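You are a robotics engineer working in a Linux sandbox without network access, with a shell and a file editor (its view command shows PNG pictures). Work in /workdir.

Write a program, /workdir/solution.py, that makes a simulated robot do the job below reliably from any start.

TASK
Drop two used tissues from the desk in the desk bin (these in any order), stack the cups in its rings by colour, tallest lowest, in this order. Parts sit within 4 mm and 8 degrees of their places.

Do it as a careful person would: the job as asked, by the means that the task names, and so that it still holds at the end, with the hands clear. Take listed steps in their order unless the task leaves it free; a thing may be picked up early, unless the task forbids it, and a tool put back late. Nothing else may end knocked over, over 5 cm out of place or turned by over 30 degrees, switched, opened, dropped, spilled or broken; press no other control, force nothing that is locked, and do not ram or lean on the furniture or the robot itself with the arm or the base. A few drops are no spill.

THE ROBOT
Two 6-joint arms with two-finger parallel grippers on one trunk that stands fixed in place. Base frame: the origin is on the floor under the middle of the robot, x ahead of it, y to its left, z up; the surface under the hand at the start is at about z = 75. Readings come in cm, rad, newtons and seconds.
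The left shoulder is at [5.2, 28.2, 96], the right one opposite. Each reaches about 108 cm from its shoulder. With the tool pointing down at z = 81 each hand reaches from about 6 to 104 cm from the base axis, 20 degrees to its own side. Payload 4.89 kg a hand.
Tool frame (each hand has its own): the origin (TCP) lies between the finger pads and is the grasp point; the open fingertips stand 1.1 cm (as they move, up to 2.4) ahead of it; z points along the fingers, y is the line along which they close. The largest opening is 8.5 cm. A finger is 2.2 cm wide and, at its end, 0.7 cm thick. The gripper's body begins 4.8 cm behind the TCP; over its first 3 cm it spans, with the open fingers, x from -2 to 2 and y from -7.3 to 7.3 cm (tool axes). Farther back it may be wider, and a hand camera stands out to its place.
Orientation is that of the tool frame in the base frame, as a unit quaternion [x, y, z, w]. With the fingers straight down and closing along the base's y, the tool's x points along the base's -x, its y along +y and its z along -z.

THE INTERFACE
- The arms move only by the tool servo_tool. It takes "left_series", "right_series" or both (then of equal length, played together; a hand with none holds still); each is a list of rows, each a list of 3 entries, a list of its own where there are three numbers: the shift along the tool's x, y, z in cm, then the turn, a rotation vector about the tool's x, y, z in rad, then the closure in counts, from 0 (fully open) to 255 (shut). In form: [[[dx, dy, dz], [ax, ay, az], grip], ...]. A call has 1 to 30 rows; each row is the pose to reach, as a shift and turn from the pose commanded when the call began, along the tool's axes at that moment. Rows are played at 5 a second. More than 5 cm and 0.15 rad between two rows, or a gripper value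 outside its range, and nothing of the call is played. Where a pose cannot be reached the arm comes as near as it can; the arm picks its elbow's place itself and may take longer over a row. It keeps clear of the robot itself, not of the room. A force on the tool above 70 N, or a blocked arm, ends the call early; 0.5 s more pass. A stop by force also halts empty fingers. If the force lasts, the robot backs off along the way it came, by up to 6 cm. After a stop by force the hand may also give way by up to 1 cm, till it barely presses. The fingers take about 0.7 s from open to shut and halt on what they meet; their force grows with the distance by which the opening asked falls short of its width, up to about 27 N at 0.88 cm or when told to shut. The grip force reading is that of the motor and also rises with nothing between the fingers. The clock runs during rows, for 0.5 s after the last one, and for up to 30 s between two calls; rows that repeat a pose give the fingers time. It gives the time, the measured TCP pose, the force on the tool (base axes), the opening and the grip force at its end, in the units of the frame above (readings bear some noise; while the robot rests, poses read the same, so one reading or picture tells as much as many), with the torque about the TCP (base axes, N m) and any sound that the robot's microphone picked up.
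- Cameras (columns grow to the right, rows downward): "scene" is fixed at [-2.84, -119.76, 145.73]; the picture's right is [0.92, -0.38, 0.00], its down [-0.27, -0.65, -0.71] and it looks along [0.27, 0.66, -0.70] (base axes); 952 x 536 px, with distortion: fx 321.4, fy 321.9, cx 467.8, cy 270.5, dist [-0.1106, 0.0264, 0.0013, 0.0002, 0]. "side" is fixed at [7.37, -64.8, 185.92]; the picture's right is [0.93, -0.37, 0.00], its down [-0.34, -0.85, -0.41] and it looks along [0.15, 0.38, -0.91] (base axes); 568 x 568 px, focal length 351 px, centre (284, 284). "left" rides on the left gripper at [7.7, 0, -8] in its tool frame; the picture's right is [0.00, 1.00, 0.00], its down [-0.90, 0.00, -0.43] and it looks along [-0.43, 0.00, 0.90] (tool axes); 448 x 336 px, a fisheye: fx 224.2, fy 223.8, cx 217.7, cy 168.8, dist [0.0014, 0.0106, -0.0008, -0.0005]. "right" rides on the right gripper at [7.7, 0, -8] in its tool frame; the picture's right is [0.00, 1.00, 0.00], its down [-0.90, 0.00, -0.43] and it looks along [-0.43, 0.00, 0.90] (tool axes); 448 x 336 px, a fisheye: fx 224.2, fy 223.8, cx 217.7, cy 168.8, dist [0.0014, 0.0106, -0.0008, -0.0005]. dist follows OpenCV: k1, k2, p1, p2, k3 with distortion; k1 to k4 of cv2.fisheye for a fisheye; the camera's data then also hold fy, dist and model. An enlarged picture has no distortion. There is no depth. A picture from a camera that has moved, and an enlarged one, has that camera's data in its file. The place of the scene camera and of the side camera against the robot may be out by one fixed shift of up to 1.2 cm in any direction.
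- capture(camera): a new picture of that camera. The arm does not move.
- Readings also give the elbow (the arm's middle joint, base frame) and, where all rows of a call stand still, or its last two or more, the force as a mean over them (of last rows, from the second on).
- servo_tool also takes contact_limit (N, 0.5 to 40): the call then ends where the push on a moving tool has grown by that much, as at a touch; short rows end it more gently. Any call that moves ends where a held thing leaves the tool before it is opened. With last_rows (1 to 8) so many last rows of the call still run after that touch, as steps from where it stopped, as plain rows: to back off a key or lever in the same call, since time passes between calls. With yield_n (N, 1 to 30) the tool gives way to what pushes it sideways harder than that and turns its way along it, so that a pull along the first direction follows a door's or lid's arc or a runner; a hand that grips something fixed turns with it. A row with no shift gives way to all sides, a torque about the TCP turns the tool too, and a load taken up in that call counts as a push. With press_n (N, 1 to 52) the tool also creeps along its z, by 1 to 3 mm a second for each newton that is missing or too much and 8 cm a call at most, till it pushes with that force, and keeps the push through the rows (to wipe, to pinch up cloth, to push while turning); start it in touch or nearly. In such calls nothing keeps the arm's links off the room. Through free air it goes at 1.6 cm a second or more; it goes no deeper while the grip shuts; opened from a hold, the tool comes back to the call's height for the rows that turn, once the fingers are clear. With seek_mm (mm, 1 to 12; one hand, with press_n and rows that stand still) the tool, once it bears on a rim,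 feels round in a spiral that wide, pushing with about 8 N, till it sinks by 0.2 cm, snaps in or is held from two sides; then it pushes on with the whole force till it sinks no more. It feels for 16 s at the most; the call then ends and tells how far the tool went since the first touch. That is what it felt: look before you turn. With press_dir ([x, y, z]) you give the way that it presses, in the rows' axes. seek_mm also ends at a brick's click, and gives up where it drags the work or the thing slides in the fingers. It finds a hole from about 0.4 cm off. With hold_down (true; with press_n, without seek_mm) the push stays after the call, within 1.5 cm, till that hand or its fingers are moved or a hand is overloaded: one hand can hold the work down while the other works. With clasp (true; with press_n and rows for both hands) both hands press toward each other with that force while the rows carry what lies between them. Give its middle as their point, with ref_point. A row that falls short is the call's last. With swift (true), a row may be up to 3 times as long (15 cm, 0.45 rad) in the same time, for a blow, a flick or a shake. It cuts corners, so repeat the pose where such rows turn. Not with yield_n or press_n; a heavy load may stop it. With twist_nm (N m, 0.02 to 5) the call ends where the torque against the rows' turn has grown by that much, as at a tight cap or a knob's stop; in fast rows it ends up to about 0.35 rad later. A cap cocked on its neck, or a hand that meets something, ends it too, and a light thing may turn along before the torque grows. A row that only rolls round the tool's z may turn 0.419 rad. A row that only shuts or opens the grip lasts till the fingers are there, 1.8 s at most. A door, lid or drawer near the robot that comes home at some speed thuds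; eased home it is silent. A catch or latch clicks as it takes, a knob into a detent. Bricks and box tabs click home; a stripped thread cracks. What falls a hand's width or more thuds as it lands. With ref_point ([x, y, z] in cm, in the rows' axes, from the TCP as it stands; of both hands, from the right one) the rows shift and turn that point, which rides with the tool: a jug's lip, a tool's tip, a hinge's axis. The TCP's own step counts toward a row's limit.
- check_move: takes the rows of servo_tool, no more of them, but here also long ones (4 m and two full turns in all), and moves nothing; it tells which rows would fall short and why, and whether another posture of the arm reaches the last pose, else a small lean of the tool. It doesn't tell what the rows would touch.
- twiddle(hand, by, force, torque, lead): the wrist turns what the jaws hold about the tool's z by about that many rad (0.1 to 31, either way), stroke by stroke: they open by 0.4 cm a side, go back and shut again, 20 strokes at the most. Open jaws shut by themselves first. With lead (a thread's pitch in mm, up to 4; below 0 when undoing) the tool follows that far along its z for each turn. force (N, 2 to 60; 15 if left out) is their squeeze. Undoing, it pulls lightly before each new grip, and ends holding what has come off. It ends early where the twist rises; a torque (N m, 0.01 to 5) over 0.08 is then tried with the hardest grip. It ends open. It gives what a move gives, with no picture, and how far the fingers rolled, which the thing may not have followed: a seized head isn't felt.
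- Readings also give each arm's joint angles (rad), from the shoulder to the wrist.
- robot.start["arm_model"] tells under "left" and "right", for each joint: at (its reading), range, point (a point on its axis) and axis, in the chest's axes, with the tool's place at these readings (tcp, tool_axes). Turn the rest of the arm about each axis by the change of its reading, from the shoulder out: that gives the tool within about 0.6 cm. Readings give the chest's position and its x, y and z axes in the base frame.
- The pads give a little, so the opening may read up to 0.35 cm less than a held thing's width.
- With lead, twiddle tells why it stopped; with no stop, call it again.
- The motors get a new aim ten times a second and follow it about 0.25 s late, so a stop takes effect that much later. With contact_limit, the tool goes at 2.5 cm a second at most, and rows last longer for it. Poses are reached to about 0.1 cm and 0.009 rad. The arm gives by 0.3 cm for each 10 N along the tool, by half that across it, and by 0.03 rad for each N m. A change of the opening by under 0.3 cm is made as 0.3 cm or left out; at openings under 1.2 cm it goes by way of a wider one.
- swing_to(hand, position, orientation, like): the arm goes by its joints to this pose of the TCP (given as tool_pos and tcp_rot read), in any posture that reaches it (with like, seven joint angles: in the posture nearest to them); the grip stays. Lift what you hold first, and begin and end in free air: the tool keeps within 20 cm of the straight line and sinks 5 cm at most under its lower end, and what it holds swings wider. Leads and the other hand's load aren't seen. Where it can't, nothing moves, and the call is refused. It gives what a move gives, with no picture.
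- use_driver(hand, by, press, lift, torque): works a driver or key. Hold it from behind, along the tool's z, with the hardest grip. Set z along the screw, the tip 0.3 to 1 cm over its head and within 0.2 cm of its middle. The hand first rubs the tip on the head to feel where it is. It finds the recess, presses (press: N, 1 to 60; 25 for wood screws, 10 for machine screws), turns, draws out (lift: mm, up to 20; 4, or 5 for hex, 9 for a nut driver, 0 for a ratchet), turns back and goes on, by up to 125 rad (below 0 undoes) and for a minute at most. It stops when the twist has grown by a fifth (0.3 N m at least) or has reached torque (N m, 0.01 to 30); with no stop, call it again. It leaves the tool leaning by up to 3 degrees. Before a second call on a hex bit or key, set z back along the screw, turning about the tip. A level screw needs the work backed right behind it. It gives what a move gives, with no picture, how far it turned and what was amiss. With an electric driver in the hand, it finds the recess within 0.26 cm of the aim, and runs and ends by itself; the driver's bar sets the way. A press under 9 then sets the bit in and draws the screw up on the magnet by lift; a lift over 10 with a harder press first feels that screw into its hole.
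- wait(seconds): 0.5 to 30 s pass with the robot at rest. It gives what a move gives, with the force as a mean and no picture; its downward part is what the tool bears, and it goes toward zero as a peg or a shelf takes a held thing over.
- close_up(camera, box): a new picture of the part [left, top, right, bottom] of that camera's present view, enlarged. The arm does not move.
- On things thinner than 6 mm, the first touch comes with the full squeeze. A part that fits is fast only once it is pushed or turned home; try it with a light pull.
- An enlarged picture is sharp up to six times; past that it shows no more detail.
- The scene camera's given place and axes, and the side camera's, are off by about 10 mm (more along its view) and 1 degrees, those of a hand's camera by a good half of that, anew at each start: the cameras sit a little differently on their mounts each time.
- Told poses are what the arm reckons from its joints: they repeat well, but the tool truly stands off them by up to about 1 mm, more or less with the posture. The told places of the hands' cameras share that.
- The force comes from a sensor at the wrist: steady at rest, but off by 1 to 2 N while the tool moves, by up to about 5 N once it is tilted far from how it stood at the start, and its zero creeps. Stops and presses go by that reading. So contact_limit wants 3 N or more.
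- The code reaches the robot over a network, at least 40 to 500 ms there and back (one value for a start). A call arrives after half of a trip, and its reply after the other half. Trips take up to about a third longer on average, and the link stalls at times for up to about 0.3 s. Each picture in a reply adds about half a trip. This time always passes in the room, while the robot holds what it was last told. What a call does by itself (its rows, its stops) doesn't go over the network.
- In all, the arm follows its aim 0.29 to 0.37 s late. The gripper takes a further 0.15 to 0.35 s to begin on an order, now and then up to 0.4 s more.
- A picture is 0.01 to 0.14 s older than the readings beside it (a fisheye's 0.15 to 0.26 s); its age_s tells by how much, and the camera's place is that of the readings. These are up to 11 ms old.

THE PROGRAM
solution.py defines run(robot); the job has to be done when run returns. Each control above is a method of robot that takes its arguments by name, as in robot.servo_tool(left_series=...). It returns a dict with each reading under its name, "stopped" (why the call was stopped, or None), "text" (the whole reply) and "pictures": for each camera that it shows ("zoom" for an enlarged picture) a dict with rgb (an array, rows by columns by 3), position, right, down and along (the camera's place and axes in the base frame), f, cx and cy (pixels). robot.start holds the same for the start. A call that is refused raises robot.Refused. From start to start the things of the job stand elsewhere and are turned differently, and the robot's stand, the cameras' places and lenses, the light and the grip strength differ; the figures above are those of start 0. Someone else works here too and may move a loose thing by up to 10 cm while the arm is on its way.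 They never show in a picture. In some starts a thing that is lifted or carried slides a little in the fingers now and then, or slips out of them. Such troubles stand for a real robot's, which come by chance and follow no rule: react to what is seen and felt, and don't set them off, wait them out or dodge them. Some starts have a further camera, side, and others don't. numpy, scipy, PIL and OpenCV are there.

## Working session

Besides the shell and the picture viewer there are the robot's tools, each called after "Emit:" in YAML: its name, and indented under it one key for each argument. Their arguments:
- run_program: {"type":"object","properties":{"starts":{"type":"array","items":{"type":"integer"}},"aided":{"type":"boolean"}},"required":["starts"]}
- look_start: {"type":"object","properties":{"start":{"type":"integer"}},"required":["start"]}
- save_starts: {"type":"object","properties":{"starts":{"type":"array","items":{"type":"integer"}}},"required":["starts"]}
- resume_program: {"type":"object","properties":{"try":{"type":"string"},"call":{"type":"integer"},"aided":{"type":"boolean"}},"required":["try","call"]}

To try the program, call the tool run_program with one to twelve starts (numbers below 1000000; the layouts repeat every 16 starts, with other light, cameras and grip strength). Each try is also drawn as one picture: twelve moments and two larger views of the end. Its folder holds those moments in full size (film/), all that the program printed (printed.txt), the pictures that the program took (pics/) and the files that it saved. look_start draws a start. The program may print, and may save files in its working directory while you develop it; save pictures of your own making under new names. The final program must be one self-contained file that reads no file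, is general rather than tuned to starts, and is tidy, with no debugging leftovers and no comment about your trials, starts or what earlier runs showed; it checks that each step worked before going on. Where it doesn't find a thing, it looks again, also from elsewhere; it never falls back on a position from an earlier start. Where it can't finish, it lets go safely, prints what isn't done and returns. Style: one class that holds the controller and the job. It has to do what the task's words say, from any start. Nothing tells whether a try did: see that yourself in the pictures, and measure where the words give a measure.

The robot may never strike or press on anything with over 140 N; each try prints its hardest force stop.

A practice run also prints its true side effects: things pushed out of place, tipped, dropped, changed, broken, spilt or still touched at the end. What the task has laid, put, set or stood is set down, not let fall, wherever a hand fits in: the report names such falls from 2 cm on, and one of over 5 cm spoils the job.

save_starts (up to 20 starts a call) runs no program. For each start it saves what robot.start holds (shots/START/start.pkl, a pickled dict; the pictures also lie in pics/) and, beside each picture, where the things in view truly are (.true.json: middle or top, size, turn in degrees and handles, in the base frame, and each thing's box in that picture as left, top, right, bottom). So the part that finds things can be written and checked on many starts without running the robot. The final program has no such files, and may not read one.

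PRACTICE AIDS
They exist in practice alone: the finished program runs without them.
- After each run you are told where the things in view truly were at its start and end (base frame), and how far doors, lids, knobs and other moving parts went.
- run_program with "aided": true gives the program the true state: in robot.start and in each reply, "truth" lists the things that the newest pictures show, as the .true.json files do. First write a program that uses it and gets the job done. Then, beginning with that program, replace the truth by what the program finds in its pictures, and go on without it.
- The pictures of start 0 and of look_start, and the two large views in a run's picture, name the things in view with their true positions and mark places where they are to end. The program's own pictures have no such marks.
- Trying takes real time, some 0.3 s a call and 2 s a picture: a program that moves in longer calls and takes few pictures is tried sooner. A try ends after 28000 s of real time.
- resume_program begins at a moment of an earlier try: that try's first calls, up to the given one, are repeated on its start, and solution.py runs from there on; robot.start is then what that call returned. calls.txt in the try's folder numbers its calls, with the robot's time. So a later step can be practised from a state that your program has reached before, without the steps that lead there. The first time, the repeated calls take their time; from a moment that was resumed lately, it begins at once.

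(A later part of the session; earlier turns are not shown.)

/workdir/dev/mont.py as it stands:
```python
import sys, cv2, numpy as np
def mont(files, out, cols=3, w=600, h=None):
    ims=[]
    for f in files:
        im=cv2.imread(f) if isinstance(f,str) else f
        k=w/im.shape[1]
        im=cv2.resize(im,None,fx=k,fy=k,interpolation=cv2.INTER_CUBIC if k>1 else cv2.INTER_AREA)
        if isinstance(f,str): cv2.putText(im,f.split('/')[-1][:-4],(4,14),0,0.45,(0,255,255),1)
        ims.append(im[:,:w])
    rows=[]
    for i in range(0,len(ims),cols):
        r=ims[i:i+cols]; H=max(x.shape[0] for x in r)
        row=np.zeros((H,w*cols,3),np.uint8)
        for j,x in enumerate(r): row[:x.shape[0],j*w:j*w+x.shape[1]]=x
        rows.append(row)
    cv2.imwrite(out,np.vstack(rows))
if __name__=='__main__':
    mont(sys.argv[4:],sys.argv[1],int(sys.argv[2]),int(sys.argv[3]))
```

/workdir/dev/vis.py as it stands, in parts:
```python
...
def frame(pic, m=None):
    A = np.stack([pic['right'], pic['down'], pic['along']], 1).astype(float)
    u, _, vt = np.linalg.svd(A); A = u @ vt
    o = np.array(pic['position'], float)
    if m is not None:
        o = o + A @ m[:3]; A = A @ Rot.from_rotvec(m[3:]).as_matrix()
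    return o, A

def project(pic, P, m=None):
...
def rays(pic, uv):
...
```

Emit:
run_program:
  starts: [0,3,5,6,14,24]
  aided: true

```text
start 0: the program ran to its end; ended at 35 s after 25 calls; force stops 0; side effects: none; picture: runs/004_start0/film.png
truly, at the start (base frame, cm): used tissue middle [44.0, 44.4, 76.1], its own corners [[38.3, 48.0, 79.3], [38.0, 37.5, 75.2], [51.3, 38.8, 78.4], [51.3, 52.1, 75.0]], 75% lying open; desk bin middle [52.6, 1.0, 79.6], turned -31.0 degrees; used tissue middle [42.9, 26.3, 76.1], its own corners [[34.7, 34.1, 75.0], [38.8, 24.2, 77.0], [49.5, 19.6, 78.5], [47.5, 29.7, 78.3]], 69% lying open; tall used paper cup middle [55.5, -23.9, 80.8], turned -91.0 degrees; short used paper cup middle [37.5, -33.0, 79.8], turned 73.0 degrees; used coffee cup middle [38.4, -23.0, 78.0], turned -104.0 degrees; used coffee cup middle [52.4, -33.2, 78.0], turned -74.0 degrees; used coffee cup middle [43.9, -43.4, 78.0], turned -116.0 degrees; bottle cap middle [80.5, -33.7, 94.0], turned -90.0 degrees; large notebook cover middle [68.7, 22.3, 75.5], turned to -0.0 degrees (shut 0.0, open 175.0); earbud case lid middle [81.4, 23.0, 77.1], turned to -0.0 degrees (shut 0.0, open 105.0); wet wipe middle [82.8, 41.1, 80.4], its own corners [[76.5, 36.7, 80.3], [75.8, 43.7, 80.7], [89.2, 45.1, 80.7], [89.9, 38.1, 80.3]], 36% lying open; wipes lid middle [82.2, 47.0, 82.5], turned to 170.0 degrees (shut 0.0, open 150.0); ctrl key middle [81.8, 15.1, 76.6], slid to -0.0 (shut 0.0, open 0.1); sticky note middle [70.0, -64.0, 106.0], turned 180.0 degrees; wet wipes pack middle [82.8, 41.1, 78.5], turned -84.0 degrees
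truly, at the end (base frame, cm): used tissue middle [44.0, 44.4, 76.1], its own corners [[38.3, 48.0, 79.3], [38.0, 37.5, 75.2], [51.3, 38.8, 78.4], [51.3, 52.1, 75.0]], 75% lying open; desk bin middle [52.6, 1.0, 79.6], turned -31.0 degrees; used tissue middle [42.9, 26.3, 76.1], its own corners [[34.7, 34.1, 75.0], [38.8, 24.2, 77.0], [49.5, 19.6, 78.5], [47.5, 29.7, 78.3]], 69% lying open; tall used paper cup middle [55.5, -23.9, 80.8], turned -91.0 degrees; short used paper cup middle [37.5, -33.0, 79.8], turned 73.0 degrees; used coffee cup middle [38.4, -23.0, 78.0], turned -104.0 degrees; used coffee cup middle [52.4, -33.2, 78.0], turned -74.0 degrees; used coffee cup middle [43.9, -43.4, 78.0], turned -116.0 degrees; charging plug middle [61.5, -41.9, 75.4], turned 90.0 degrees; bottle cap middle [80.5, -33.7, 94.0], turned -90.0 degrees; drinking bottle middle [80.5, -33.5, 84.5], turned -90.0 degrees
truly, parts that move: large notebook cover turns from 0 (shut) to 175 (open) degrees: -0 at the start, -0 to -0 on the way, -0 at the end; earbud case lid turns from 0 (shut) to 105 (open) degrees: -0 at the start, -0 to -0 on the way, -0 at the end; wipes lid turns from 0 (shut) to 150 (open) degrees: 170 at the start, 170 to 170 on the way, 170 at the end; ctrl key slides from 0 (shut) to 1 (open) mm: -0 at the start, -0 to -0 on the way, -0 at the end; click pad slides from 0 (shut) to 1 (open) mm: -0 at the start, -0 to -0 on the way, -0 at the end; space key slides from 0 (shut) to 1 (open) mm: -0 at the start, -0 to -0 on the way, -0 at the end; second shift key slides from 0 (shut) to 1 (open) mm: -0 at the start, -0 to -0 on the way, -0 at the end; shift key slides from 0 (shut) to 1 (open) mm: -0 at the start, -0 to -0 on the way, -0 at the end
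ring0 t 12.9 [65.99, -3.99, 100.13] [-0.004, 1.0, 0.002, 0.002] F [0.2, 0.3, -0.3] T [-0.06, 0.01, 0.0] open 8.52 gf 0.0 None
ring1 t 17.1 [61.12, 0.6, 100.02] [-0.705, 0.709, 0.001, -0.001] F [0.5, -0.6, 0.0] T [0.1, 0.06, 0.0] open 8.52 gf 0.0 None
ring2 t 23.5 [61.29, -8.87, 99.97] [0.706, 0.708, 0.0, 0.001] F [0.0, 0.4, 0.3] T [-0.05, 0.0, 0.0] open 8.52 gf 0.1 None
cups0 t 26.6 [45.45, -30.99, 106.04] [0.706, 0.708, 0.0, 0.001] F [0.0, 0.2, -0.1] T [-0.01, 0.0, 0.0] open 8.52 gf 0.0 None
cups1 t 30.7 [45.25, -31.27, 106.0] [0.002, 1.0, 0.0, 0.0] F [-0.4, 0.4, -0.2] T [-0.07, -0.07, 0.02] open 8.52 gf 0.0 None
cups2 t 34.8 [45.54, -31.54, 106.02] [-0.706, 0.708, 0.002, 0.0] F [-0.2, 0.3, -0.5] T [-0.05, -0.04, 0.0] open 8.52 gf 0.1 None

start 3: the program ran to its end; ended at 46 s after 25 calls; force stops 0; side effects: none; picture: runs/004_start3/film.png
truly, at the start (base frame, cm): used tissue middle [32.7, 31.7, 76.1], its own corners [[24.5, 39.5, 75.0], [28.7, 29.7, 76.5], [39.0, 24.8, 78.5], [37.4, 34.9, 78.4]], 69% lying open; desk bin middle [40.0, 7.9, 79.9], turned 88.0 degrees; used tissue middle [34.0, 49.4, 76.1], its own corners [[28.3, 53.0, 79.3], [28.0, 42.5, 75.2], [41.3, 43.8, 78.4], [41.3, 57.1, 75.0]], 75% lying open; tall used paper cup middle [41.4, -16.4, 80.8], turned 55.0 degrees; short used paper cup middle [28.6, -28.5, 79.8], turned -74.0 degrees; used coffee cup middle [30.6, -17.6, 78.0], turned -96.0 degrees; used coffee cup middle [45.5, -27.1, 78.0], turned -76.0 degrees; used coffee cup middle [37.0, -40.8, 78.0], turned -93.0 degrees; bottle cap middle [70.5, -28.7, 94.0], turned -90.0 degrees; wipes lid middle [72.2, 52.0, 82.5], turned to 170.0 degrees (shut 0.0, open 150.0); wet wipe middle [72.8, 46.1,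 80.4], its own corners [[66.5, 41.7, 80.3], [65.8, 48.7, 80.7], [79.2, 50.1, 80.7], [79.9, 43.1, 80.3]], 36% lying open; wet wipes pack middle [72.8, 46.1, 78.5], turned -84.0 degrees; large notebook cover middle [54.1, 26.9, 75.8], turned to 2.0 degrees (shut 0.0, open 175.0); drinking bottle middle [70.5, -28.5, 84.5], turned -90.0 degrees; large notebook middle [52.9, 26.5, 75.3], turned -108.0 degrees; small notebook cover middle [71.3, 43.3, 75.4], turned to -0.0 degrees (shut 0.0, open 175.0)
truly, at the end (base frame, cm): used tissue middle [32.7, 31.7, 76.1], its own corners [[24.5, 39.5, 75.0], [28.7, 29.7, 76.5], [39.0, 24.8, 78.5], [37.4, 34.9, 78.4]], 69% lying open; desk bin middle [40.0, 7.9, 79.9], turned 88.0 degrees; used tissue middle [34.0, 49.4, 76.1], its own corners [[28.3, 53.0, 79.3], [28.0, 42.5, 75.2], [41.3, 43.8, 78.4], [41.3, 57.1, 75.0]], 75% lying open; tall used paper cup middle [41.4, -16.4, 80.8], turned 55.0 degrees; short used paper cup middle [28.6, -28.5, 79.8], turned -74.0 degrees; used coffee cup middle [30.6, -17.6, 78.0], turned -96.0 degrees; used coffee cup middle [45.5, -27.1, 78.0], turned -76.0 degrees; used coffee cup middle [37.0, -40.8, 78.0], turned -93.0 degrees; charging plug middle [51.5, -36.9, 75.4], turned 90.0 degrees; bottle cap middle [70.5, -28.7, 94.0], turned -90.0 degrees; drinking bottle middle [70.5, -28.5, 84.5], turned -90.0 degrees
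truly, parts that move: wipes lid turns from 0 (shut) to 150 (open) degrees: 170 at the start, 170 to 170 on the way, 170 at the end; large notebook cover turns from 0 (shut) to 175 (open) degrees: 2 at the start, 2 to 2 on the way, 2 at the end; small notebook cover turns from 0 (shut) to 175 (open) degrees: -0 at the start, -0 to -0 on the way, -0 at the end; forward arrow key slides from 0 (shut) to 1 (open) mm: -0 at the start, -0 to -0 on the way, -0 at the end; down arrow key slides from 0 (shut) to 1 (open) mm: -0 at the start, -0 to -0 on the way, -0 at the end; up arrow key slides from 0 (shut) to 1 (open) mm: -0 at the start, -0 to -0 on the way, -0 at the end; second shift key slides from 0 (shut) to 1 (open) mm: -0 at the start, -0 to -0 on the way, -0 at the end; back arrow key slides from 0 (shut) to 1 (open) mm: -0 at the start, -0 to -0 on the way, -0 at the end
ring0 t 15.1 [44.82, 17.84, 99.89] [-0.003, 1.0, -0.003, 0.0] F [-0.6, 0.2, 0.1] T [-0.03, -0.1, 0.01] open 8.51 gf 0.1 None
ring1 t 20.5 [40.46, 22.65, 100.01] [-0.706, 0.708, 0.001, -0.002] F [-0.6, 0.1, -0.2] T [-0.02, -0.1, 0.0] open 8.51 gf 0.1 None
ring2 t 28.2 [40.36, 13.16, 99.97] [0.707, 0.707, 0.003, -0.001] F [-0.3, 0.3, 0.6] T [-0.04, -0.04, 0.0] open 8.51 gf 0.1 None
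cups0 t 33.4 [36.66, -25.8, 106.06] [0.707, 0.708, -0.001, 0.001] F [-0.5, 0.5, 0.2] T [-0.07, -0.07, 0.01] open 8.51 gf 0.1 None
cups1 t 38.8 [36.35, -26.0, 106.11] [0.001, 1.0, -0.001, 0.0] F [-0.4, 0.8, 0.1] T [-0.1, -0.06, -0.01] open 8.51 gf 0.1 None
cups2 t 44.2 [36.58, -26.42, 105.98] [0.708, -0.706, 0.0, 0.0] F [-0.3, 0.8, 0.2] T [-0.11, -0.06, -0.01] open 8.51 gf 0.0 None

start 5: the program ran to its end; ended at 39 s after 25 calls; force stops 0; side effects: none; picture: runs/004_start5/film.png
truly, at the start (base frame, cm): used tissue middle [42.0, 42.6, 76.2], its own corners [[33.9, 50.4, 75.0], [38.1, 40.7, 76.5], [46.4, 37.5, 78.3], [46.6, 45.4, 78.2]], 66% lying open; desk bin middle [50.3, 21.2, 79.8], turned 115.0 degrees; used tissue middle [44.0, 59.4, 76.1], its own corners [[38.3, 63.0, 79.3], [38.0, 52.5, 75.2], [51.3, 53.8, 78.4], [51.3, 67.1, 75.0]], 75% lying open; tall used paper cup middle [51.9, -10.0, 80.8], turned -5.0 degrees; short used paper cup middle [39.1, -17.1, 79.8], turned -71.0 degrees; used coffee cup middle [42.2, -4.7, 78.0], turned -106.0 degrees; used coffee cup middle [55.3, -23.0, 78.0], turned -76.0 degrees; used coffee cup middle [42.8, -32.6, 78.0], turned -94.0 degrees; bottle cap middle [80.5, -18.7, 94.0], turned -90.0 degrees; large notebook cover middle [68.8, 37.3, 75.5], turned to -0.0 degrees (shut 0.0, open 175.0); drinking bottle middle [80.5, -18.5, 84.5], turned -90.0 degrees; charging plug middle [61.5, -26.9, 75.4], turned 90.0 degrees; earbud case lid middle [81.4, 38.0, 77.1], turned to -0.0 degrees (shut 0.0, open 105.0); up arrow key middle [82.1, 6.7, 76.6], slid to -0.0 (shut 0.0, open 0.1); back arrow key middle [82.0, 8.7, 76.6], slid to -0.0 (shut 0.0, open 0.1); earbud case middle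 [81.5, 38.0, 75.7], turned -78.0 degrees
truly, at the end (base frame, cm): used tissue middle [42.0, 42.6, 76.2], its own corners [[33.9, 50.4, 75.0], [38.1, 40.7, 76.5], [46.4, 37.5, 78.3], [46.6, 45.4, 78.2]], 66% lying open; desk bin middle [50.3, 21.2, 79.8], turned 115.0 degrees; used tissue middle [44.0, 59.4, 76.1], its own corners [[38.3, 63.0, 79.3], [38.0, 52.5, 75.2], [51.3, 53.8, 78.4], [51.3, 67.1, 75.0]], 75% lying open; tall used paper cup middle [51.9, -10.0, 80.8], turned -5.0 degrees; short used paper cup middle [39.1, -17.1, 79.8], turned -71.0 degrees; used coffee cup middle [42.2, -4.7, 78.0], turned -106.0 degrees; used coffee cup middle [55.3, -23.0, 78.0], turned -76.0 degrees; used coffee cup middle [42.8, -32.6, 78.0], turned -94.0 degrees; charging plug middle [61.5, -26.9, 75.4], turned 90.0 degrees; bottle cap middle [80.5, -18.7, 94.0], turned -90.0 degrees; drinking bottle middle [80.5, -18.5, 84.5], turned -90.0 degrees
truly, parts that move: large notebook cover turns from 0 (shut) to 175 (open) degrees: -0 at the start, -0 to -0 on the way, -0 at the end; earbud case lid turns from 0 (shut) to 105 (open) degrees: -0 at the start, -0 to -0 on the way, -0 at the end; up arrow key slides from 0 (shut) to 1 (open) mm: -0 at the start, -0 to -0 on the way, -0 at the end; back arrow key slides from 0 (shut) to 1 (open) mm: -0 at the start, -0 to -0 on the way, -0 at the end; second shift key slides from 0 (shut) to 1 (open) mm: -0 at the start, -0 to -0 on the way, -0 at the end; second alt key slides from 0 (shut) to 1 (open) mm: -0 at the start, -0 to -0 on the way, -0 at the end; click pad slides from 0 (shut) to 1 (open) mm: -0 at the start, -0 to -0 on the way, -0 at the end; ctrl key slides from 0 (shut) to 1 (open) mm: -0 at the start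, -0 to -0 on the way, -0 at the end
ring0 t 14.0 [50.67, 30.26, 99.93] [-0.004, 1.0, -0.002, -0.001] F [0.3, -0.5, -0.2] T [0.07, 0.03, -0.01] open 8.51 gf 0.0 None
ring1 t 18.4 [46.09, 34.94, 99.95] [-0.706, 0.708, -0.001, 0.001] F [0.2, -0.6, -0.1] T [0.1, 0.03, -0.01] open 8.51 gf 0.0 None
ring2 t 25.0 [46.05, 25.61, 100.02] [0.708, 0.707, 0.0, 0.0] F [0.2, -0.2, -0.1] T [0.04, 0.05, -0.01] open 8.51 gf 0.1 None
cups0 t 29.3 [46.3, -17.23, 106.06] [0.708, 0.707, 0.0, 0.0] F [0.1, 0.0, -0.3] T [0.0, 0.01, -0.02] open 8.51 gf 0.0 None
cups1 t 33.7 [45.96, -17.5, 106.05] [-0.002, 1.0, 0.001, 0.001] F [0.1, -0.2, 0.0] T [0.03, 0.02, -0.02] open 8.51 gf 0.1 None
cups2 t 38.1 [46.29, -17.7, 105.96] [-0.706, 0.708, -0.001, -0.001] F [0.0, -0.5, 0.1] T [0.08, -0.01, 0.01] open 8.51 gf 0.1 None

start 6: the program ran to its end; ended at 33 s after 25 calls; force stops 0; side effects: none; picture: runs/004_start6/film.png
truly, at the start (base frame, cm): used tissue middle [32.9, 36.3, 76.1], its own corners [[24.7, 44.1, 75.0], [28.8, 34.2, 77.0], [39.5, 29.6, 78.5], [37.5, 39.7, 78.3]], 69% lying open; desk bin middle [35.4, 5.5, 79.6], turned 175.0 degrees; used tissue middle [34.0, 54.4, 76.1], its own corners [[28.3, 58.0, 79.3], [28.0, 47.5, 75.2], [41.3, 48.8, 78.4], [41.3, 62.1, 75.0]], 75% lying open; tall used paper cup middle [44.9, -14.4, 80.8], turned -63.0 degrees; short used paper cup middle [26.1, -26.8, 79.8], turned -74.0 degrees; used coffee cup middle [28.8, -14.1, 78.0], turned -115.0 degrees; used coffee cup middle [43.7, -24.9, 78.0], turned -98.0 degrees; used coffee cup middle [32.3, -37.0, 78.0], turned -74.0 degrees; bottle cap middle [70.5, -23.7, 94.0], turned -90.0 degrees; drinking bottle middle [70.5, -23.5, 84.5], turned -90.0 degrees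; forward arrow key middle [72.1, -2.0, 76.6], slid to -0.0 (shut 0.0, open 0.1); down arrow key middle [72.1, -0.1, 76.6], slid to -0.0 (shut 0.0, open 0.1); up arrow key middle [72.1, 1.7, 76.6], slid to -0.0 (shut 0.0, open 0.1); charging plug middle [51.5, -31.9, 75.4], turned 90.0 degrees; second shift key middle [73.9, 1.0, 76.6], slid to -0.0 (shut 0.0, open 0.1); wipes lid middle [72.2, 57.0, 82.5], turned to 170.0 degrees (shut 0.0, open 150.0)
truly, at the end (base frame, cm): used tissue middle [32.9, 36.3, 76.1], its own corners [[24.7, 44.1, 75.0], [28.8, 34.2, 77.0], [39.5, 29.6, 78.5], [37.5, 39.7, 78.3]], 69% lying open; desk bin middle [35.4, 5.5, 79.6], turned 175.0 degrees; used tissue middle [34.0, 54.4, 76.1], its own corners [[28.3, 58.0, 79.3], [28.0, 47.5, 75.2], [41.3, 48.8, 78.4], [41.3, 62.1, 75.0]], 75% lying open; tall used paper cup middle [44.9, -14.4, 80.8], turned -63.0 degrees; short used paper cup middle [26.1, -26.8, 79.8], turned -74.0 degrees; used coffee cup middle [28.8, -14.1, 78.0], turned -115.0 degrees; used coffee cup middle [43.7, -24.9, 78.0], turned -98.0 degrees; used coffee cup middle [32.3, -37.0, 78.0], turned -74.0 degrees; charging plug middle [51.5, -31.9, 75.4], turned 90.0 degrees; bottle cap middle [70.5, -23.7, 94.0], turned -90.0 degrees; sticky note middle [60.0, -54.0, 106.0], turned 180.0 degrees; drinking bottle middle [70.5, -23.5, 84.5], turned -90.0 degrees
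truly, parts that move: forward arrow key slides from 0 (shut) to 1 (open) mm: -0 at the start, -0 to -0 on the way, -0 at the end; down arrow key slides from 0 (shut) to 1 (open) mm: -0 at the start, -0 to -0 on the way, -0 at the end; up arrow key slides from 0 (shut) to 1 (open) mm: -0 at the start, -0 to -0 on the way, -0 at the end; second shift key slides from 0 (shut) to 1 (open) mm: -0 at the start, -0 to -0 on the way, -0 at the end; wipes lid turns from 0 (shut) to 150 (open) degrees: 170 at the start, 170 to 170 on the way, 170 at the end; back arrow key slides from 0 (shut) to 1 (open) mm: -0 at the start, -0 to -0 on the way, -0 at the end; click pad slides from 0 (shut) to 1 (open) mm: -0 at the start, -0 to -0 on the way, -0 at the end
ring0 t 11.8 [30.23, 6.37, 100.02] [0.0, 1.0, 0.0, 0.001] F [0.0, 0.1, 0.3] T [-0.01, 0.0, 0.02] open 8.52 gf 0.1 None
ring1 t 15.7 [25.36, 11.07, 100.05] [-0.707, 0.707, 0.001, 0.002] F [0.2, -0.2, 0.1] T [0.04, 0.01, 0.01] open 8.52 gf 0.1 None
ring2 t 22.2 [25.48, 1.68, 100.01] [0.706, 0.708, -0.001, -0.001] F [-0.4, 0.6, -0.2] T [-0.08, -0.05, 0.01] open 8.52 gf 0.1 None
cups0 t 25.0 [35.07, -23.12, 106.08] [0.706, 0.708, -0.001, 0.002] F [-0.1, 0.3, -0.4] T [-0.05, 0.0, 0.01] open 8.52 gf 0.2 None
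cups1 t 28.9 [34.88, -23.5, 106.02] [0.001, 1.0, 0.002, -0.001] F [-0.1, 0.3, 0.1] T [-0.04, -0.01, 0.0] open 8.52 gf 0.0 None
cups2 t 32.8 [35.12, -23.72, 106.03] [-0.707, 0.708, -0.002, -0.002] F [-0.4, 0.2, 0.1] T [-0.03, -0.06, 0.0] open 8.52 gf 0.1 None

start 14: the program ran to its end; ended at 36 s after 25 calls; force stops 0; side effects: none; picture: runs/004_start14/film.png
truly, at the start (base frame, cm): used tissue middle [38.1, 32.2, 77.1], its own corners [[29.5, 39.0, 75.0], [34.5, 30.9, 77.7], [44.6, 25.1, 79.4], [43.2, 36.0, 79.2]], 61% lying open; desk bin middle [38.9, 12.7, 79.6], turned 77.0 degrees; used tissue middle [39.0, 49.4, 76.1], its own corners [[33.3, 53.0, 79.3], [33.0, 42.5, 75.2], [46.3, 43.8, 78.4], [46.3, 57.1, 75.0]], 75% lying open; tall used paper cup middle [50.4, -16.8, 80.8], turned 104.0 degrees; short used paper cup middle [39.0, -27.6, 79.8], turned 59.0 degrees; used coffee cup middle [40.0, -16.7, 78.0], turned -57.0 degrees; used coffee cup middle [50.2, -28.1, 78.0], turned -106.0 degrees; used coffee cup middle [44.5, -39.5, 78.0], turned -85.0 degrees; bottle cap middle [75.5, -28.7, 94.0], turned -90.0 degrees; wipes lid middle [77.2, 52.0, 82.5], turned to 170.0 degrees (shut 0.0, open 150.0); wet wipe middle [77.8, 46.1, 80.4], its own corners [[71.5, 41.7, 80.3], [70.8, 48.7, 80.7], [84.2, 50.1, 80.7], [84.9, 43.1, 80.3]], 36% lying open; click pad middle [71.8, 7.3, 76.6], slid to -0.0 (shut 0.0, open 0.1); forward arrow key middle [77.1, -7.0, 76.6], slid to -0.0 (shut 0.0, open 0.1); down arrow key middle [77.1, -5.1, 76.6], slid to -0.0 (shut 0.0, open 0.1); up arrow key middle [77.1, -3.3, 76.6], slid to -0.0 (shut 0.0, open 0.1); drinking bottle middle [75.5, -28.5, 84.5], turned -90.0 degrees
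truly, at the end (base frame, cm): used tissue middle [38.1, 32.2, 77.1], its own corners [[29.5, 39.0, 75.0], [34.5, 30.9, 77.7], [44.6, 25.1, 79.4], [43.2, 36.0, 79.2]], 61% lying open; desk bin middle [38.9, 12.7, 79.6], turned 77.0 degrees; used tissue middle [39.0, 49.4, 76.1], its own corners [[33.3, 53.0, 79.3], [33.0, 42.5, 75.2], [46.3, 43.8, 78.4], [46.3, 57.1, 75.0]], 75% lying open; tall used paper cup middle [50.4, -16.8, 80.8], turned 104.0 degrees; short used paper cup middle [39.0, -27.6, 79.8], turned 59.0 degrees; used coffee cup middle [40.0, -16.7, 78.0], turned -57.0 degrees; used coffee cup middle [50.2, -28.1, 78.0], turned -106.0 degrees; used coffee cup middle [44.5, -39.5, 78.0], turned -85.0 degrees; bottle cap middle [75.5, -28.7, 94.0], turned -90.0 degrees; charging plug middle [56.5, -36.9, 75.4], turned 90.0 degrees; drinking bottle middle [75.5, -28.5, 84.5], turned -90.0 degrees
truly, parts that move: wipes lid turns from 0 (shut) to 150 (open) degrees: 170 at the start, 170 to 170 on the way, 170 at the end; click pad slides from 0 (shut) to 1 (open) mm: -0 at the start, -0 to -0 on the way, -0 at the end; forward arrow key slides from 0 (shut) to 1 (open) mm: -0 at the start, -0 to -0 on the way, -0 at the end; down arrow key slides from 0 (shut) to 1 (open) mm: -0 at the start, -0 to -0 on the way, -0 at the end; up arrow key slides from 0 (shut) to 1 (open) mm: -0 at the start, -0 to -0 on the way, -0 at the end; back arrow key slides from 0 (shut) to 1 (open) mm: -0 at the start, -0 to -0 on the way, -0 at the end; second alt key slides from 0 (shut) to 1 (open) mm: -0 at the start, -0 to -0 on the way, -0 at the end; large notebook cover turns from 0 (shut) to 175 (open) degrees: -0 at the start, -0 to -0 on the way, -0 at the end
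ring0 t 14.2 [45.79, 22.45, 99.97] [0.002, 1.0, 0.001, -0.001] F [0.2, 0.0, 0.6] T [0.01, 0.02, -0.01] open 8.52 gf 0.2 None
ring1 t 18.9 [41.14, 27.11, 100.0] [0.708, -0.706, 0.001, 0.0] F [-0.1, 0.4, 0.1] T [-0.05, 0.0, -0.01] open 8.52 gf 0.0 None
ring2 t 24.5 [41.09, 20.17, 100.0] [0.923, 0.385, 0.0, 0.001] F [0.3, 1.1, 0.6] T [-0.14, 0.05, 0.0] open 8.52 gf 0.1 None
cups0 t 26.7 [41.0, 19.78, 100.11] [0.923, 0.384, 0.0, 0.001] F [-0.3, 0.3, 0.2] T [-0.04, -0.02, -0.01] open 8.52 gf 0.2 None
cups1 t 28.9 [40.97, 19.58, 100.13] [0.923, 0.384, 0.003, 0.003] F [-0.6, 0.4, 0.1] T [-0.06, -0.07, 0.0] open 8.52 gf 0.0 None
cups2 t 34.6 [44.69, -25.97, 106.18] [-0.706, 0.708, -0.001, -0.002] F [-0.1, 0.8, 0.3] T [-0.1, -0.01, 0.0] open 8.52 gf 0.1 None

start 24: the program ran to its end; ended at 33 s after 25 calls; force stops 0; side effects: none; picture: runs/004_start24/film.png
truly, at the start (base frame, cm): used tissue middle [37.2, 32.4, 76.3], its own corners [[29.2, 40.3, 75.0], [33.2, 30.6, 76.3], [42.0, 26.9, 78.9], [41.9, 35.3, 78.3]], 67% lying open; desk bin middle [43.3, 10.6, 79.8], turned 55.0 degrees; used tissue middle [39.0, 49.4, 76.1], its own corners [[33.3, 53.0, 79.3], [32.9, 42.5, 75.2], [46.3, 43.8, 78.4], [46.3, 57.1, 75.0]], 75% lying open; tall used paper cup middle [50.9, -18.5, 80.8], turned 83.0 degrees; short used paper cup middle [32.4, -28.2, 79.8], turned 122.0 degrees; used coffee cup middle [31.9, -13.3, 78.0], turned -91.0 degrees; used coffee cup middle [51.9, -29.0, 78.0], turned -95.0 degrees; used coffee cup middle [42.3, -41.7, 78.0], turned -102.0 degrees; wipes lid middle [77.2, 52.0, 82.5], turned to 170.0 degrees (shut 0.0, open 150.0); wet wipe middle [77.8, 46.1, 80.4], its own corners [[71.5, 41.7, 80.3], [70.7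, 48.7, 80.7], [84.2, 50.1, 80.7], [84.9, 43.1, 80.3]], 36% lying open; wet wipes pack middle [77.8, 46.2, 78.5], turned -84.0 degrees; small notebook cover middle [76.3, 43.3, 75.4], turned to -0.0 degrees (shut 0.0, open 175.0); large notebook cover middle [63.7, 27.3, 75.5], turned to -0.0 degrees (shut 0.0, open 175.0); earbud case lid middle [76.4, 28.0, 77.1], turned to -0.0 degrees (shut 0.0, open 105.0); ctrl key middle [76.8, 20.2, 76.6], slid to -0.0 (shut 0.0, open 0.1); shift key middle [78.6, 19.2, 76.6], slid to -0.0 (shut 0.0, open 0.1)
truly, at the end (base frame, cm): used tissue middle [37.2, 32.4, 76.3], its own corners [[29.2, 40.3, 75.0], [33.2, 30.6, 76.3], [42.0, 26.9, 78.9], [41.9, 35.3, 78.3]], 67% lying open; desk bin middle [43.3, 10.6, 79.8], turned 55.0 degrees; used tissue middle [39.0, 49.4, 76.1], its own corners [[33.3, 53.0, 79.3], [32.9, 42.5, 75.2], [46.3, 43.8, 78.4], [46.3, 57.1, 75.0]], 75% lying open; tall used paper cup middle [50.9, -18.5, 80.8], turned 83.0 degrees; short used paper cup middle [32.4, -28.2, 79.8], turned 122.0 degrees; used coffee cup middle [31.9, -13.3, 78.0], turned -91.0 degrees; used coffee cup middle [51.9, -29.0, 78.0], turned -95.0 degrees; used coffee cup middle [42.3, -41.7, 78.0], turned -102.0 degrees; charging plug middle [56.5, -36.9, 75.4], turned 90.0 degrees; bottle cap middle [75.5, -28.7, 94.0], turned -90.0 degrees; drinking bottle middle [75.5, -28.5, 84.5], turned -90.0 degrees
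truly, parts that move: wipes lid turns from 0 (shut) to 150 (open) degrees: 170 at the start, 170 to 170 on the way, 170 at the end; small notebook cover turns from 0 (shut) to 175 (open) degrees: -0 at the start, -0 to -0 on the way, -0 at the end; large notebook cover turns from 0 (shut) to 175 (open) degrees: -0 at the start, -0 to -0 on the way, -0 at the end; earbud case lid turns from 0 (shut) to 105 (open) degrees: -0 at the start, -0 to -0 on the way, -0 at the end; ctrl key slides from 0 (shut) to 1 (open) mm: -0 at the start, -0 to -0 on the way, -0 at the end; shift key slides from 0 (shut) to 1 (open) mm: -0 at the start, -0 to -0 on the way, -0 at the end; click pad slides from 0 (shut) to 1 (open) mm: -0 at the start, -0 to -0 on the way, -0 at the end; space key slides from 0 (shut) to 1 (open) mm: -0 at the start, -0 to -0 on the way, -0 at the end
ring0 t 11.8 [53.68, 18.75, 99.82] [-0.003, 1.0, -0.002, -0.003] F [-0.4, -0.2, -0.1] T [0.01, -0.04, 0.0] open 8.52 gf 0.2 None
ring1 t 15.6 [49.02, 23.47, 100.0] [-0.705, 0.709, -0.003, -0.001] F [0.2, 0.1, 0.2] T [-0.01, 0.03, 0.0] open 8.52 gf 0.0 None
ring2 t 21.7 [49.04, 14.12, 99.98] [0.706, 0.708, 0.003, -0.002] F [0.2, 0.6, 0.2] T [-0.07, 0.04, 0.0] open 8.52 gf 0.0 None
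cups0 t 25.2 [41.93, -25.84, 106.14] [0.706, 0.708, -0.002, -0.002] F [-0.1, 0.3, -0.2] T [-0.03, 0.01, -0.02] open 8.52 gf 0.1 None
cups1 t 29.2 [41.66, -26.19, 106.02] [0.002, 1.0, -0.002, 0.001] F [0.0, 0.5, 0.1] T [-0.07, 0.02, 0.0] open 8.52 gf 0.1 None
cups2 t 33.0 [41.88, -26.39, 105.93] [0.708, -0.707, 0.0, -0.001] F [-0.1, 0.1, -0.2] T [-0.04, 0.0, 0.0] open 8.52 gf 0.0 None
```

```bash
cd /workdir; ls runs
```

```text
002_start11
003_start11
004_start0
004_start14
004_start24
004_start3
004_start5
004_start6
```

```bash
cd /workdir; cat > dev/t2.py <<'E'
import sys; sys.path.insert(0,'dev')
from vis import *
from mont import mont
ims=[]
for s in (0,3,5,6):
    for n in ('survey1','ring1z','cups1','cups1z'):
        f=glob.glob(f'runs/004_start{s}/snap*_right_{n}.pkl')[0]
        ims.append(pickle.load(open(f,'rb'))['pic']['rgb'][:,:,::-1].copy())
mont(ims,'v/a.png',4,448)
E
python3 dev/t2.py
```

```text
(no output)
```

View /workdir/v/a.png

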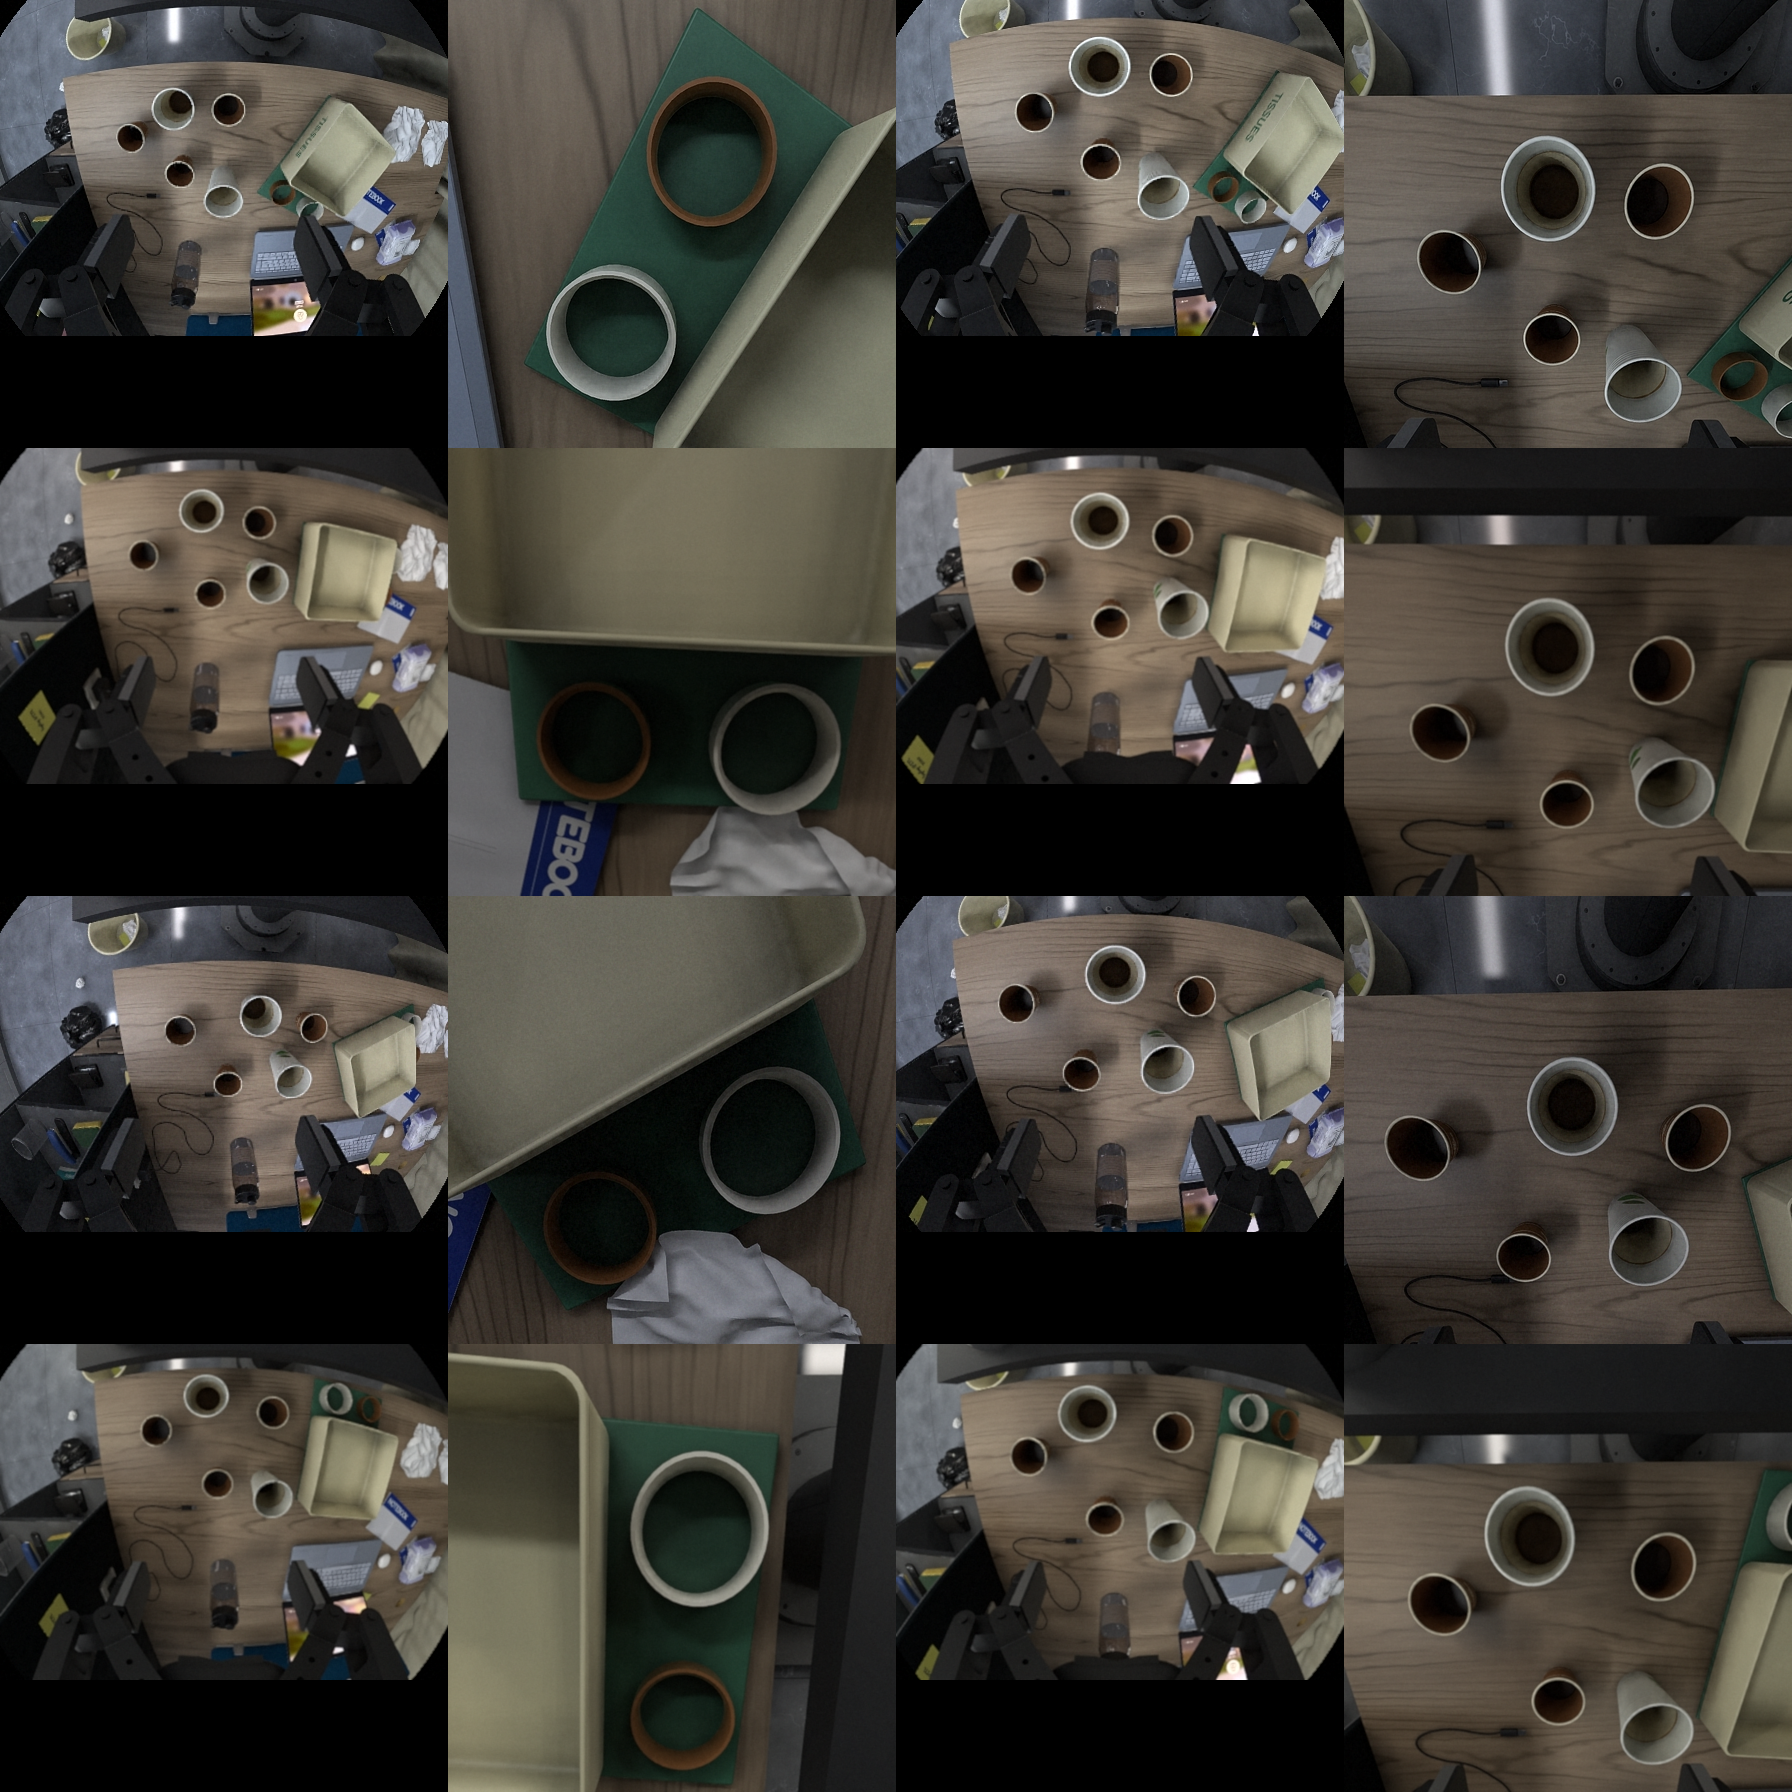

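```bash
cd /workdir; cat >> dev/vis.py <<'E'

def load(run, tag, cam='right'):
    return pickle.load(open(glob.glob(f'{run}/snap*_{cam}_{tag}.pkl')[0], 'rb'))

def polar(pic, img, c, rho, n, m):
    t = np.arange(n) * 2 * np.pi / n
    e = np.stack([np.cos(t), np.sin(t), 0 * t], 1)
    P = np.asarray(c)[None, None] + e[:, None] * rho[None, :, None]
    uv = project(pic, P, m).astype(np.float32)
    v = cv2.remap(img, uv[..., 0], uv[..., 1], cv2.INTER_CUBIC, borderValue=np.nan)
    return e, v

def ridge_points(pic, c, r, m, w=0.5, n=90):
    img = cv2.GaussianBlur(pic['rgb'].astype(np.float32)[..., 1:].mean(2), (0, 0), 0.6)
    step = 0.025; k = 12
    rho = r + np.arange(-w - k * step, w + k * step + 1e-6, step)
    e, v = polar(pic, img, c, rho, n, m)
    ok = np.isfinite(v).all(1); v = np.nan_to_num(v)
    v = gaussian_filter1d(v, 2.0, axis=1)
    mid = v[:, k:-k]; a = v[:, :-2 * k]; b = v[:, 2 * k:]
    s = (mid - np.maximum(a, b)) / (mid + 10)
    i = s.argmax(1); ok &= s.max(1) > 0.04
    g = np.gradient(v, axis=1)
    out = []
    for j in np.nonzero(ok)[0]:
        q = i[j] + k
        lo = q - k + g[j, q - k:q + 1].argmax(); hi = q + g[j, q:q + k + 1].argmin()
        out.append((j, rho[lo], rho[hi]))
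    out = np.array(out); j = out[:, 0].astype(int)
    return j, out[:, 1], out[:, 2], e
E
cat > dev/t3.py <<'E'
import sys; sys.path.insert(0,'dev')
from vis import *
from mont import mont
for s in (0,3,5,6,24):
    run=f'runs/004_start{s}'
    T=pickle.load(open(run+'/truth.pkl','rb'))
    cups=[t for t in T if 'cup' in t['name']]
    pics=[load(run,f'cups{k}z')['pic'] for k in range(3)]
    C=np.array([[*t['centre'][:2],t['foot_top_z'][1]-0.12] for t in cups]); C0=C.copy()
    r=np.array([t['size'][0]/2-0.17 for t in cups])
    m=np.zeros(6)
    for it,w in enumerate((1.2,0.5,0.25,0.2)):
        obs=[]
        for pic in pics:
            for k in range(5):
                j,lo,hi,e=ridge_points(pic,C[k],r[k],m,w)
                uv=project(pic,C[k]+e[j]*((lo+hi)/2)[:,None],m)
                obs.append((pic,k,rays(pic,uv),np.median(hi-lo)))
        def res(x):
            m=x[:6]; Cc=x[6:21].reshape(5,3); rr=x[21:]
            out=[]
            for pic,k,d,_ in obs:
                o,A=frame(pic,m); D=d@A.T; p=o+D*((Cc[k,2]-o[2])/D[:,2:3])
                out.append((np.linalg.norm(p[:,:2]-Cc[k,:2],axis=1)-rr[k])/0.03)
            out.append(m[:3]/0.5); out.append(m[3:]/0.01); out.append((Cc[:,2]-C0[:,2])/0.05)
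            return np.concatenate(out)
        sol=least_squares(res,np.r_[m,C.ravel(),r],loss='cauchy',x_scale='jac')
        m=sol.x[:6]; C=sol.x[6:21].reshape(5,3); r=sol.x[21:]
    print(s,'m',m[:3].round(2),np.degrees(m[3:]).round(2),'res',np.median(abs(sol.fun))*0.03,'r',r.round(3),'w',np.round([o[3] for o in obs[:5]],2))
    print('   err',(C-C0).round(2).tolist())
    pickle.dump(m,open(run+'/m.pkl','wb'))
E
time python3 dev/t3.py
```

```text
0 m [ 1.87 -0.03  1.3 ] [-0.07 -5.57 10.54] res 0.0043172451960589164 r [3.652 3.656 3.033 3.031 3.03 ] w [0.23 0.23 0.23 0.23 0.25]
   err [[1.18, -2.26, -0.04], [-0.07, 1.8, 0.01], [1.97, 1.26, 0.01], [-0.71, -1.36, -0.0], [-2.46, 0.83, 0.02]]
3 m [ 2.23  0.07 -0.01] [ 0.29 -8.3  17.  ] res 0.0024563392998833145 r [3.618 3.619 2.999 2.997 2.993] w [0.28 0.3  0.3  0.3  0.36]
   err [[2.7, -2.28, -0.04], [-0.22, 2.81, -0.04], [3.13, 1.31, 0.02], [-1.07, -2.74, 0.02], [-4.85, 1.07, 0.02]]
5 m [-0.07 -0.63  0.17] [-0.15  0.    0.43] res 0.01196892666605498 r [3.71  3.71  3.078 3.072 3.069] w [0.25 0.25 0.25 0.25 0.28]
   err [[-0.06, 0.05, 0.01], [0.06, -0.18, 0.05], [-0.08, -0.07, -0.04], [0.07, 0.05, -0.01], [0.14, -0.1, 0.07]]
6 m [-0.85 -1.22  2.05] [-0.08  2.55 -4.55] res 0.0016750007052843685 r [3.352 3.353 2.78  2.777 2.777] w [0.25 0.3  0.28 0.3  0.35]
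   err [[-1.7, 0.07, -0.49], [1.2, -0.4, -0.29], [-0.17, -1.34, 0.01], [-0.66, 0.98, -0.01], [1.44, 1.18, 0.03]]
24 m [ 0.21 -0.09 -0.07] [-0.24  0.04 -0.18] res 0.0005302796385495689 r [3.681 3.684 3.055 3.054 3.05 ] w [0.25 0.25 0.25 0.25 0.3 ]
   err [[0.03, -0.08, 0.02], [0.03, 0.16, 0.0], [0.2, 0.06, -0.0], [-0.04, 0.03, 0.0], [-0.1, 0.16, -0.01]]
real	0m6.681s
user	0m12.124s
sys	0m0.125s
```

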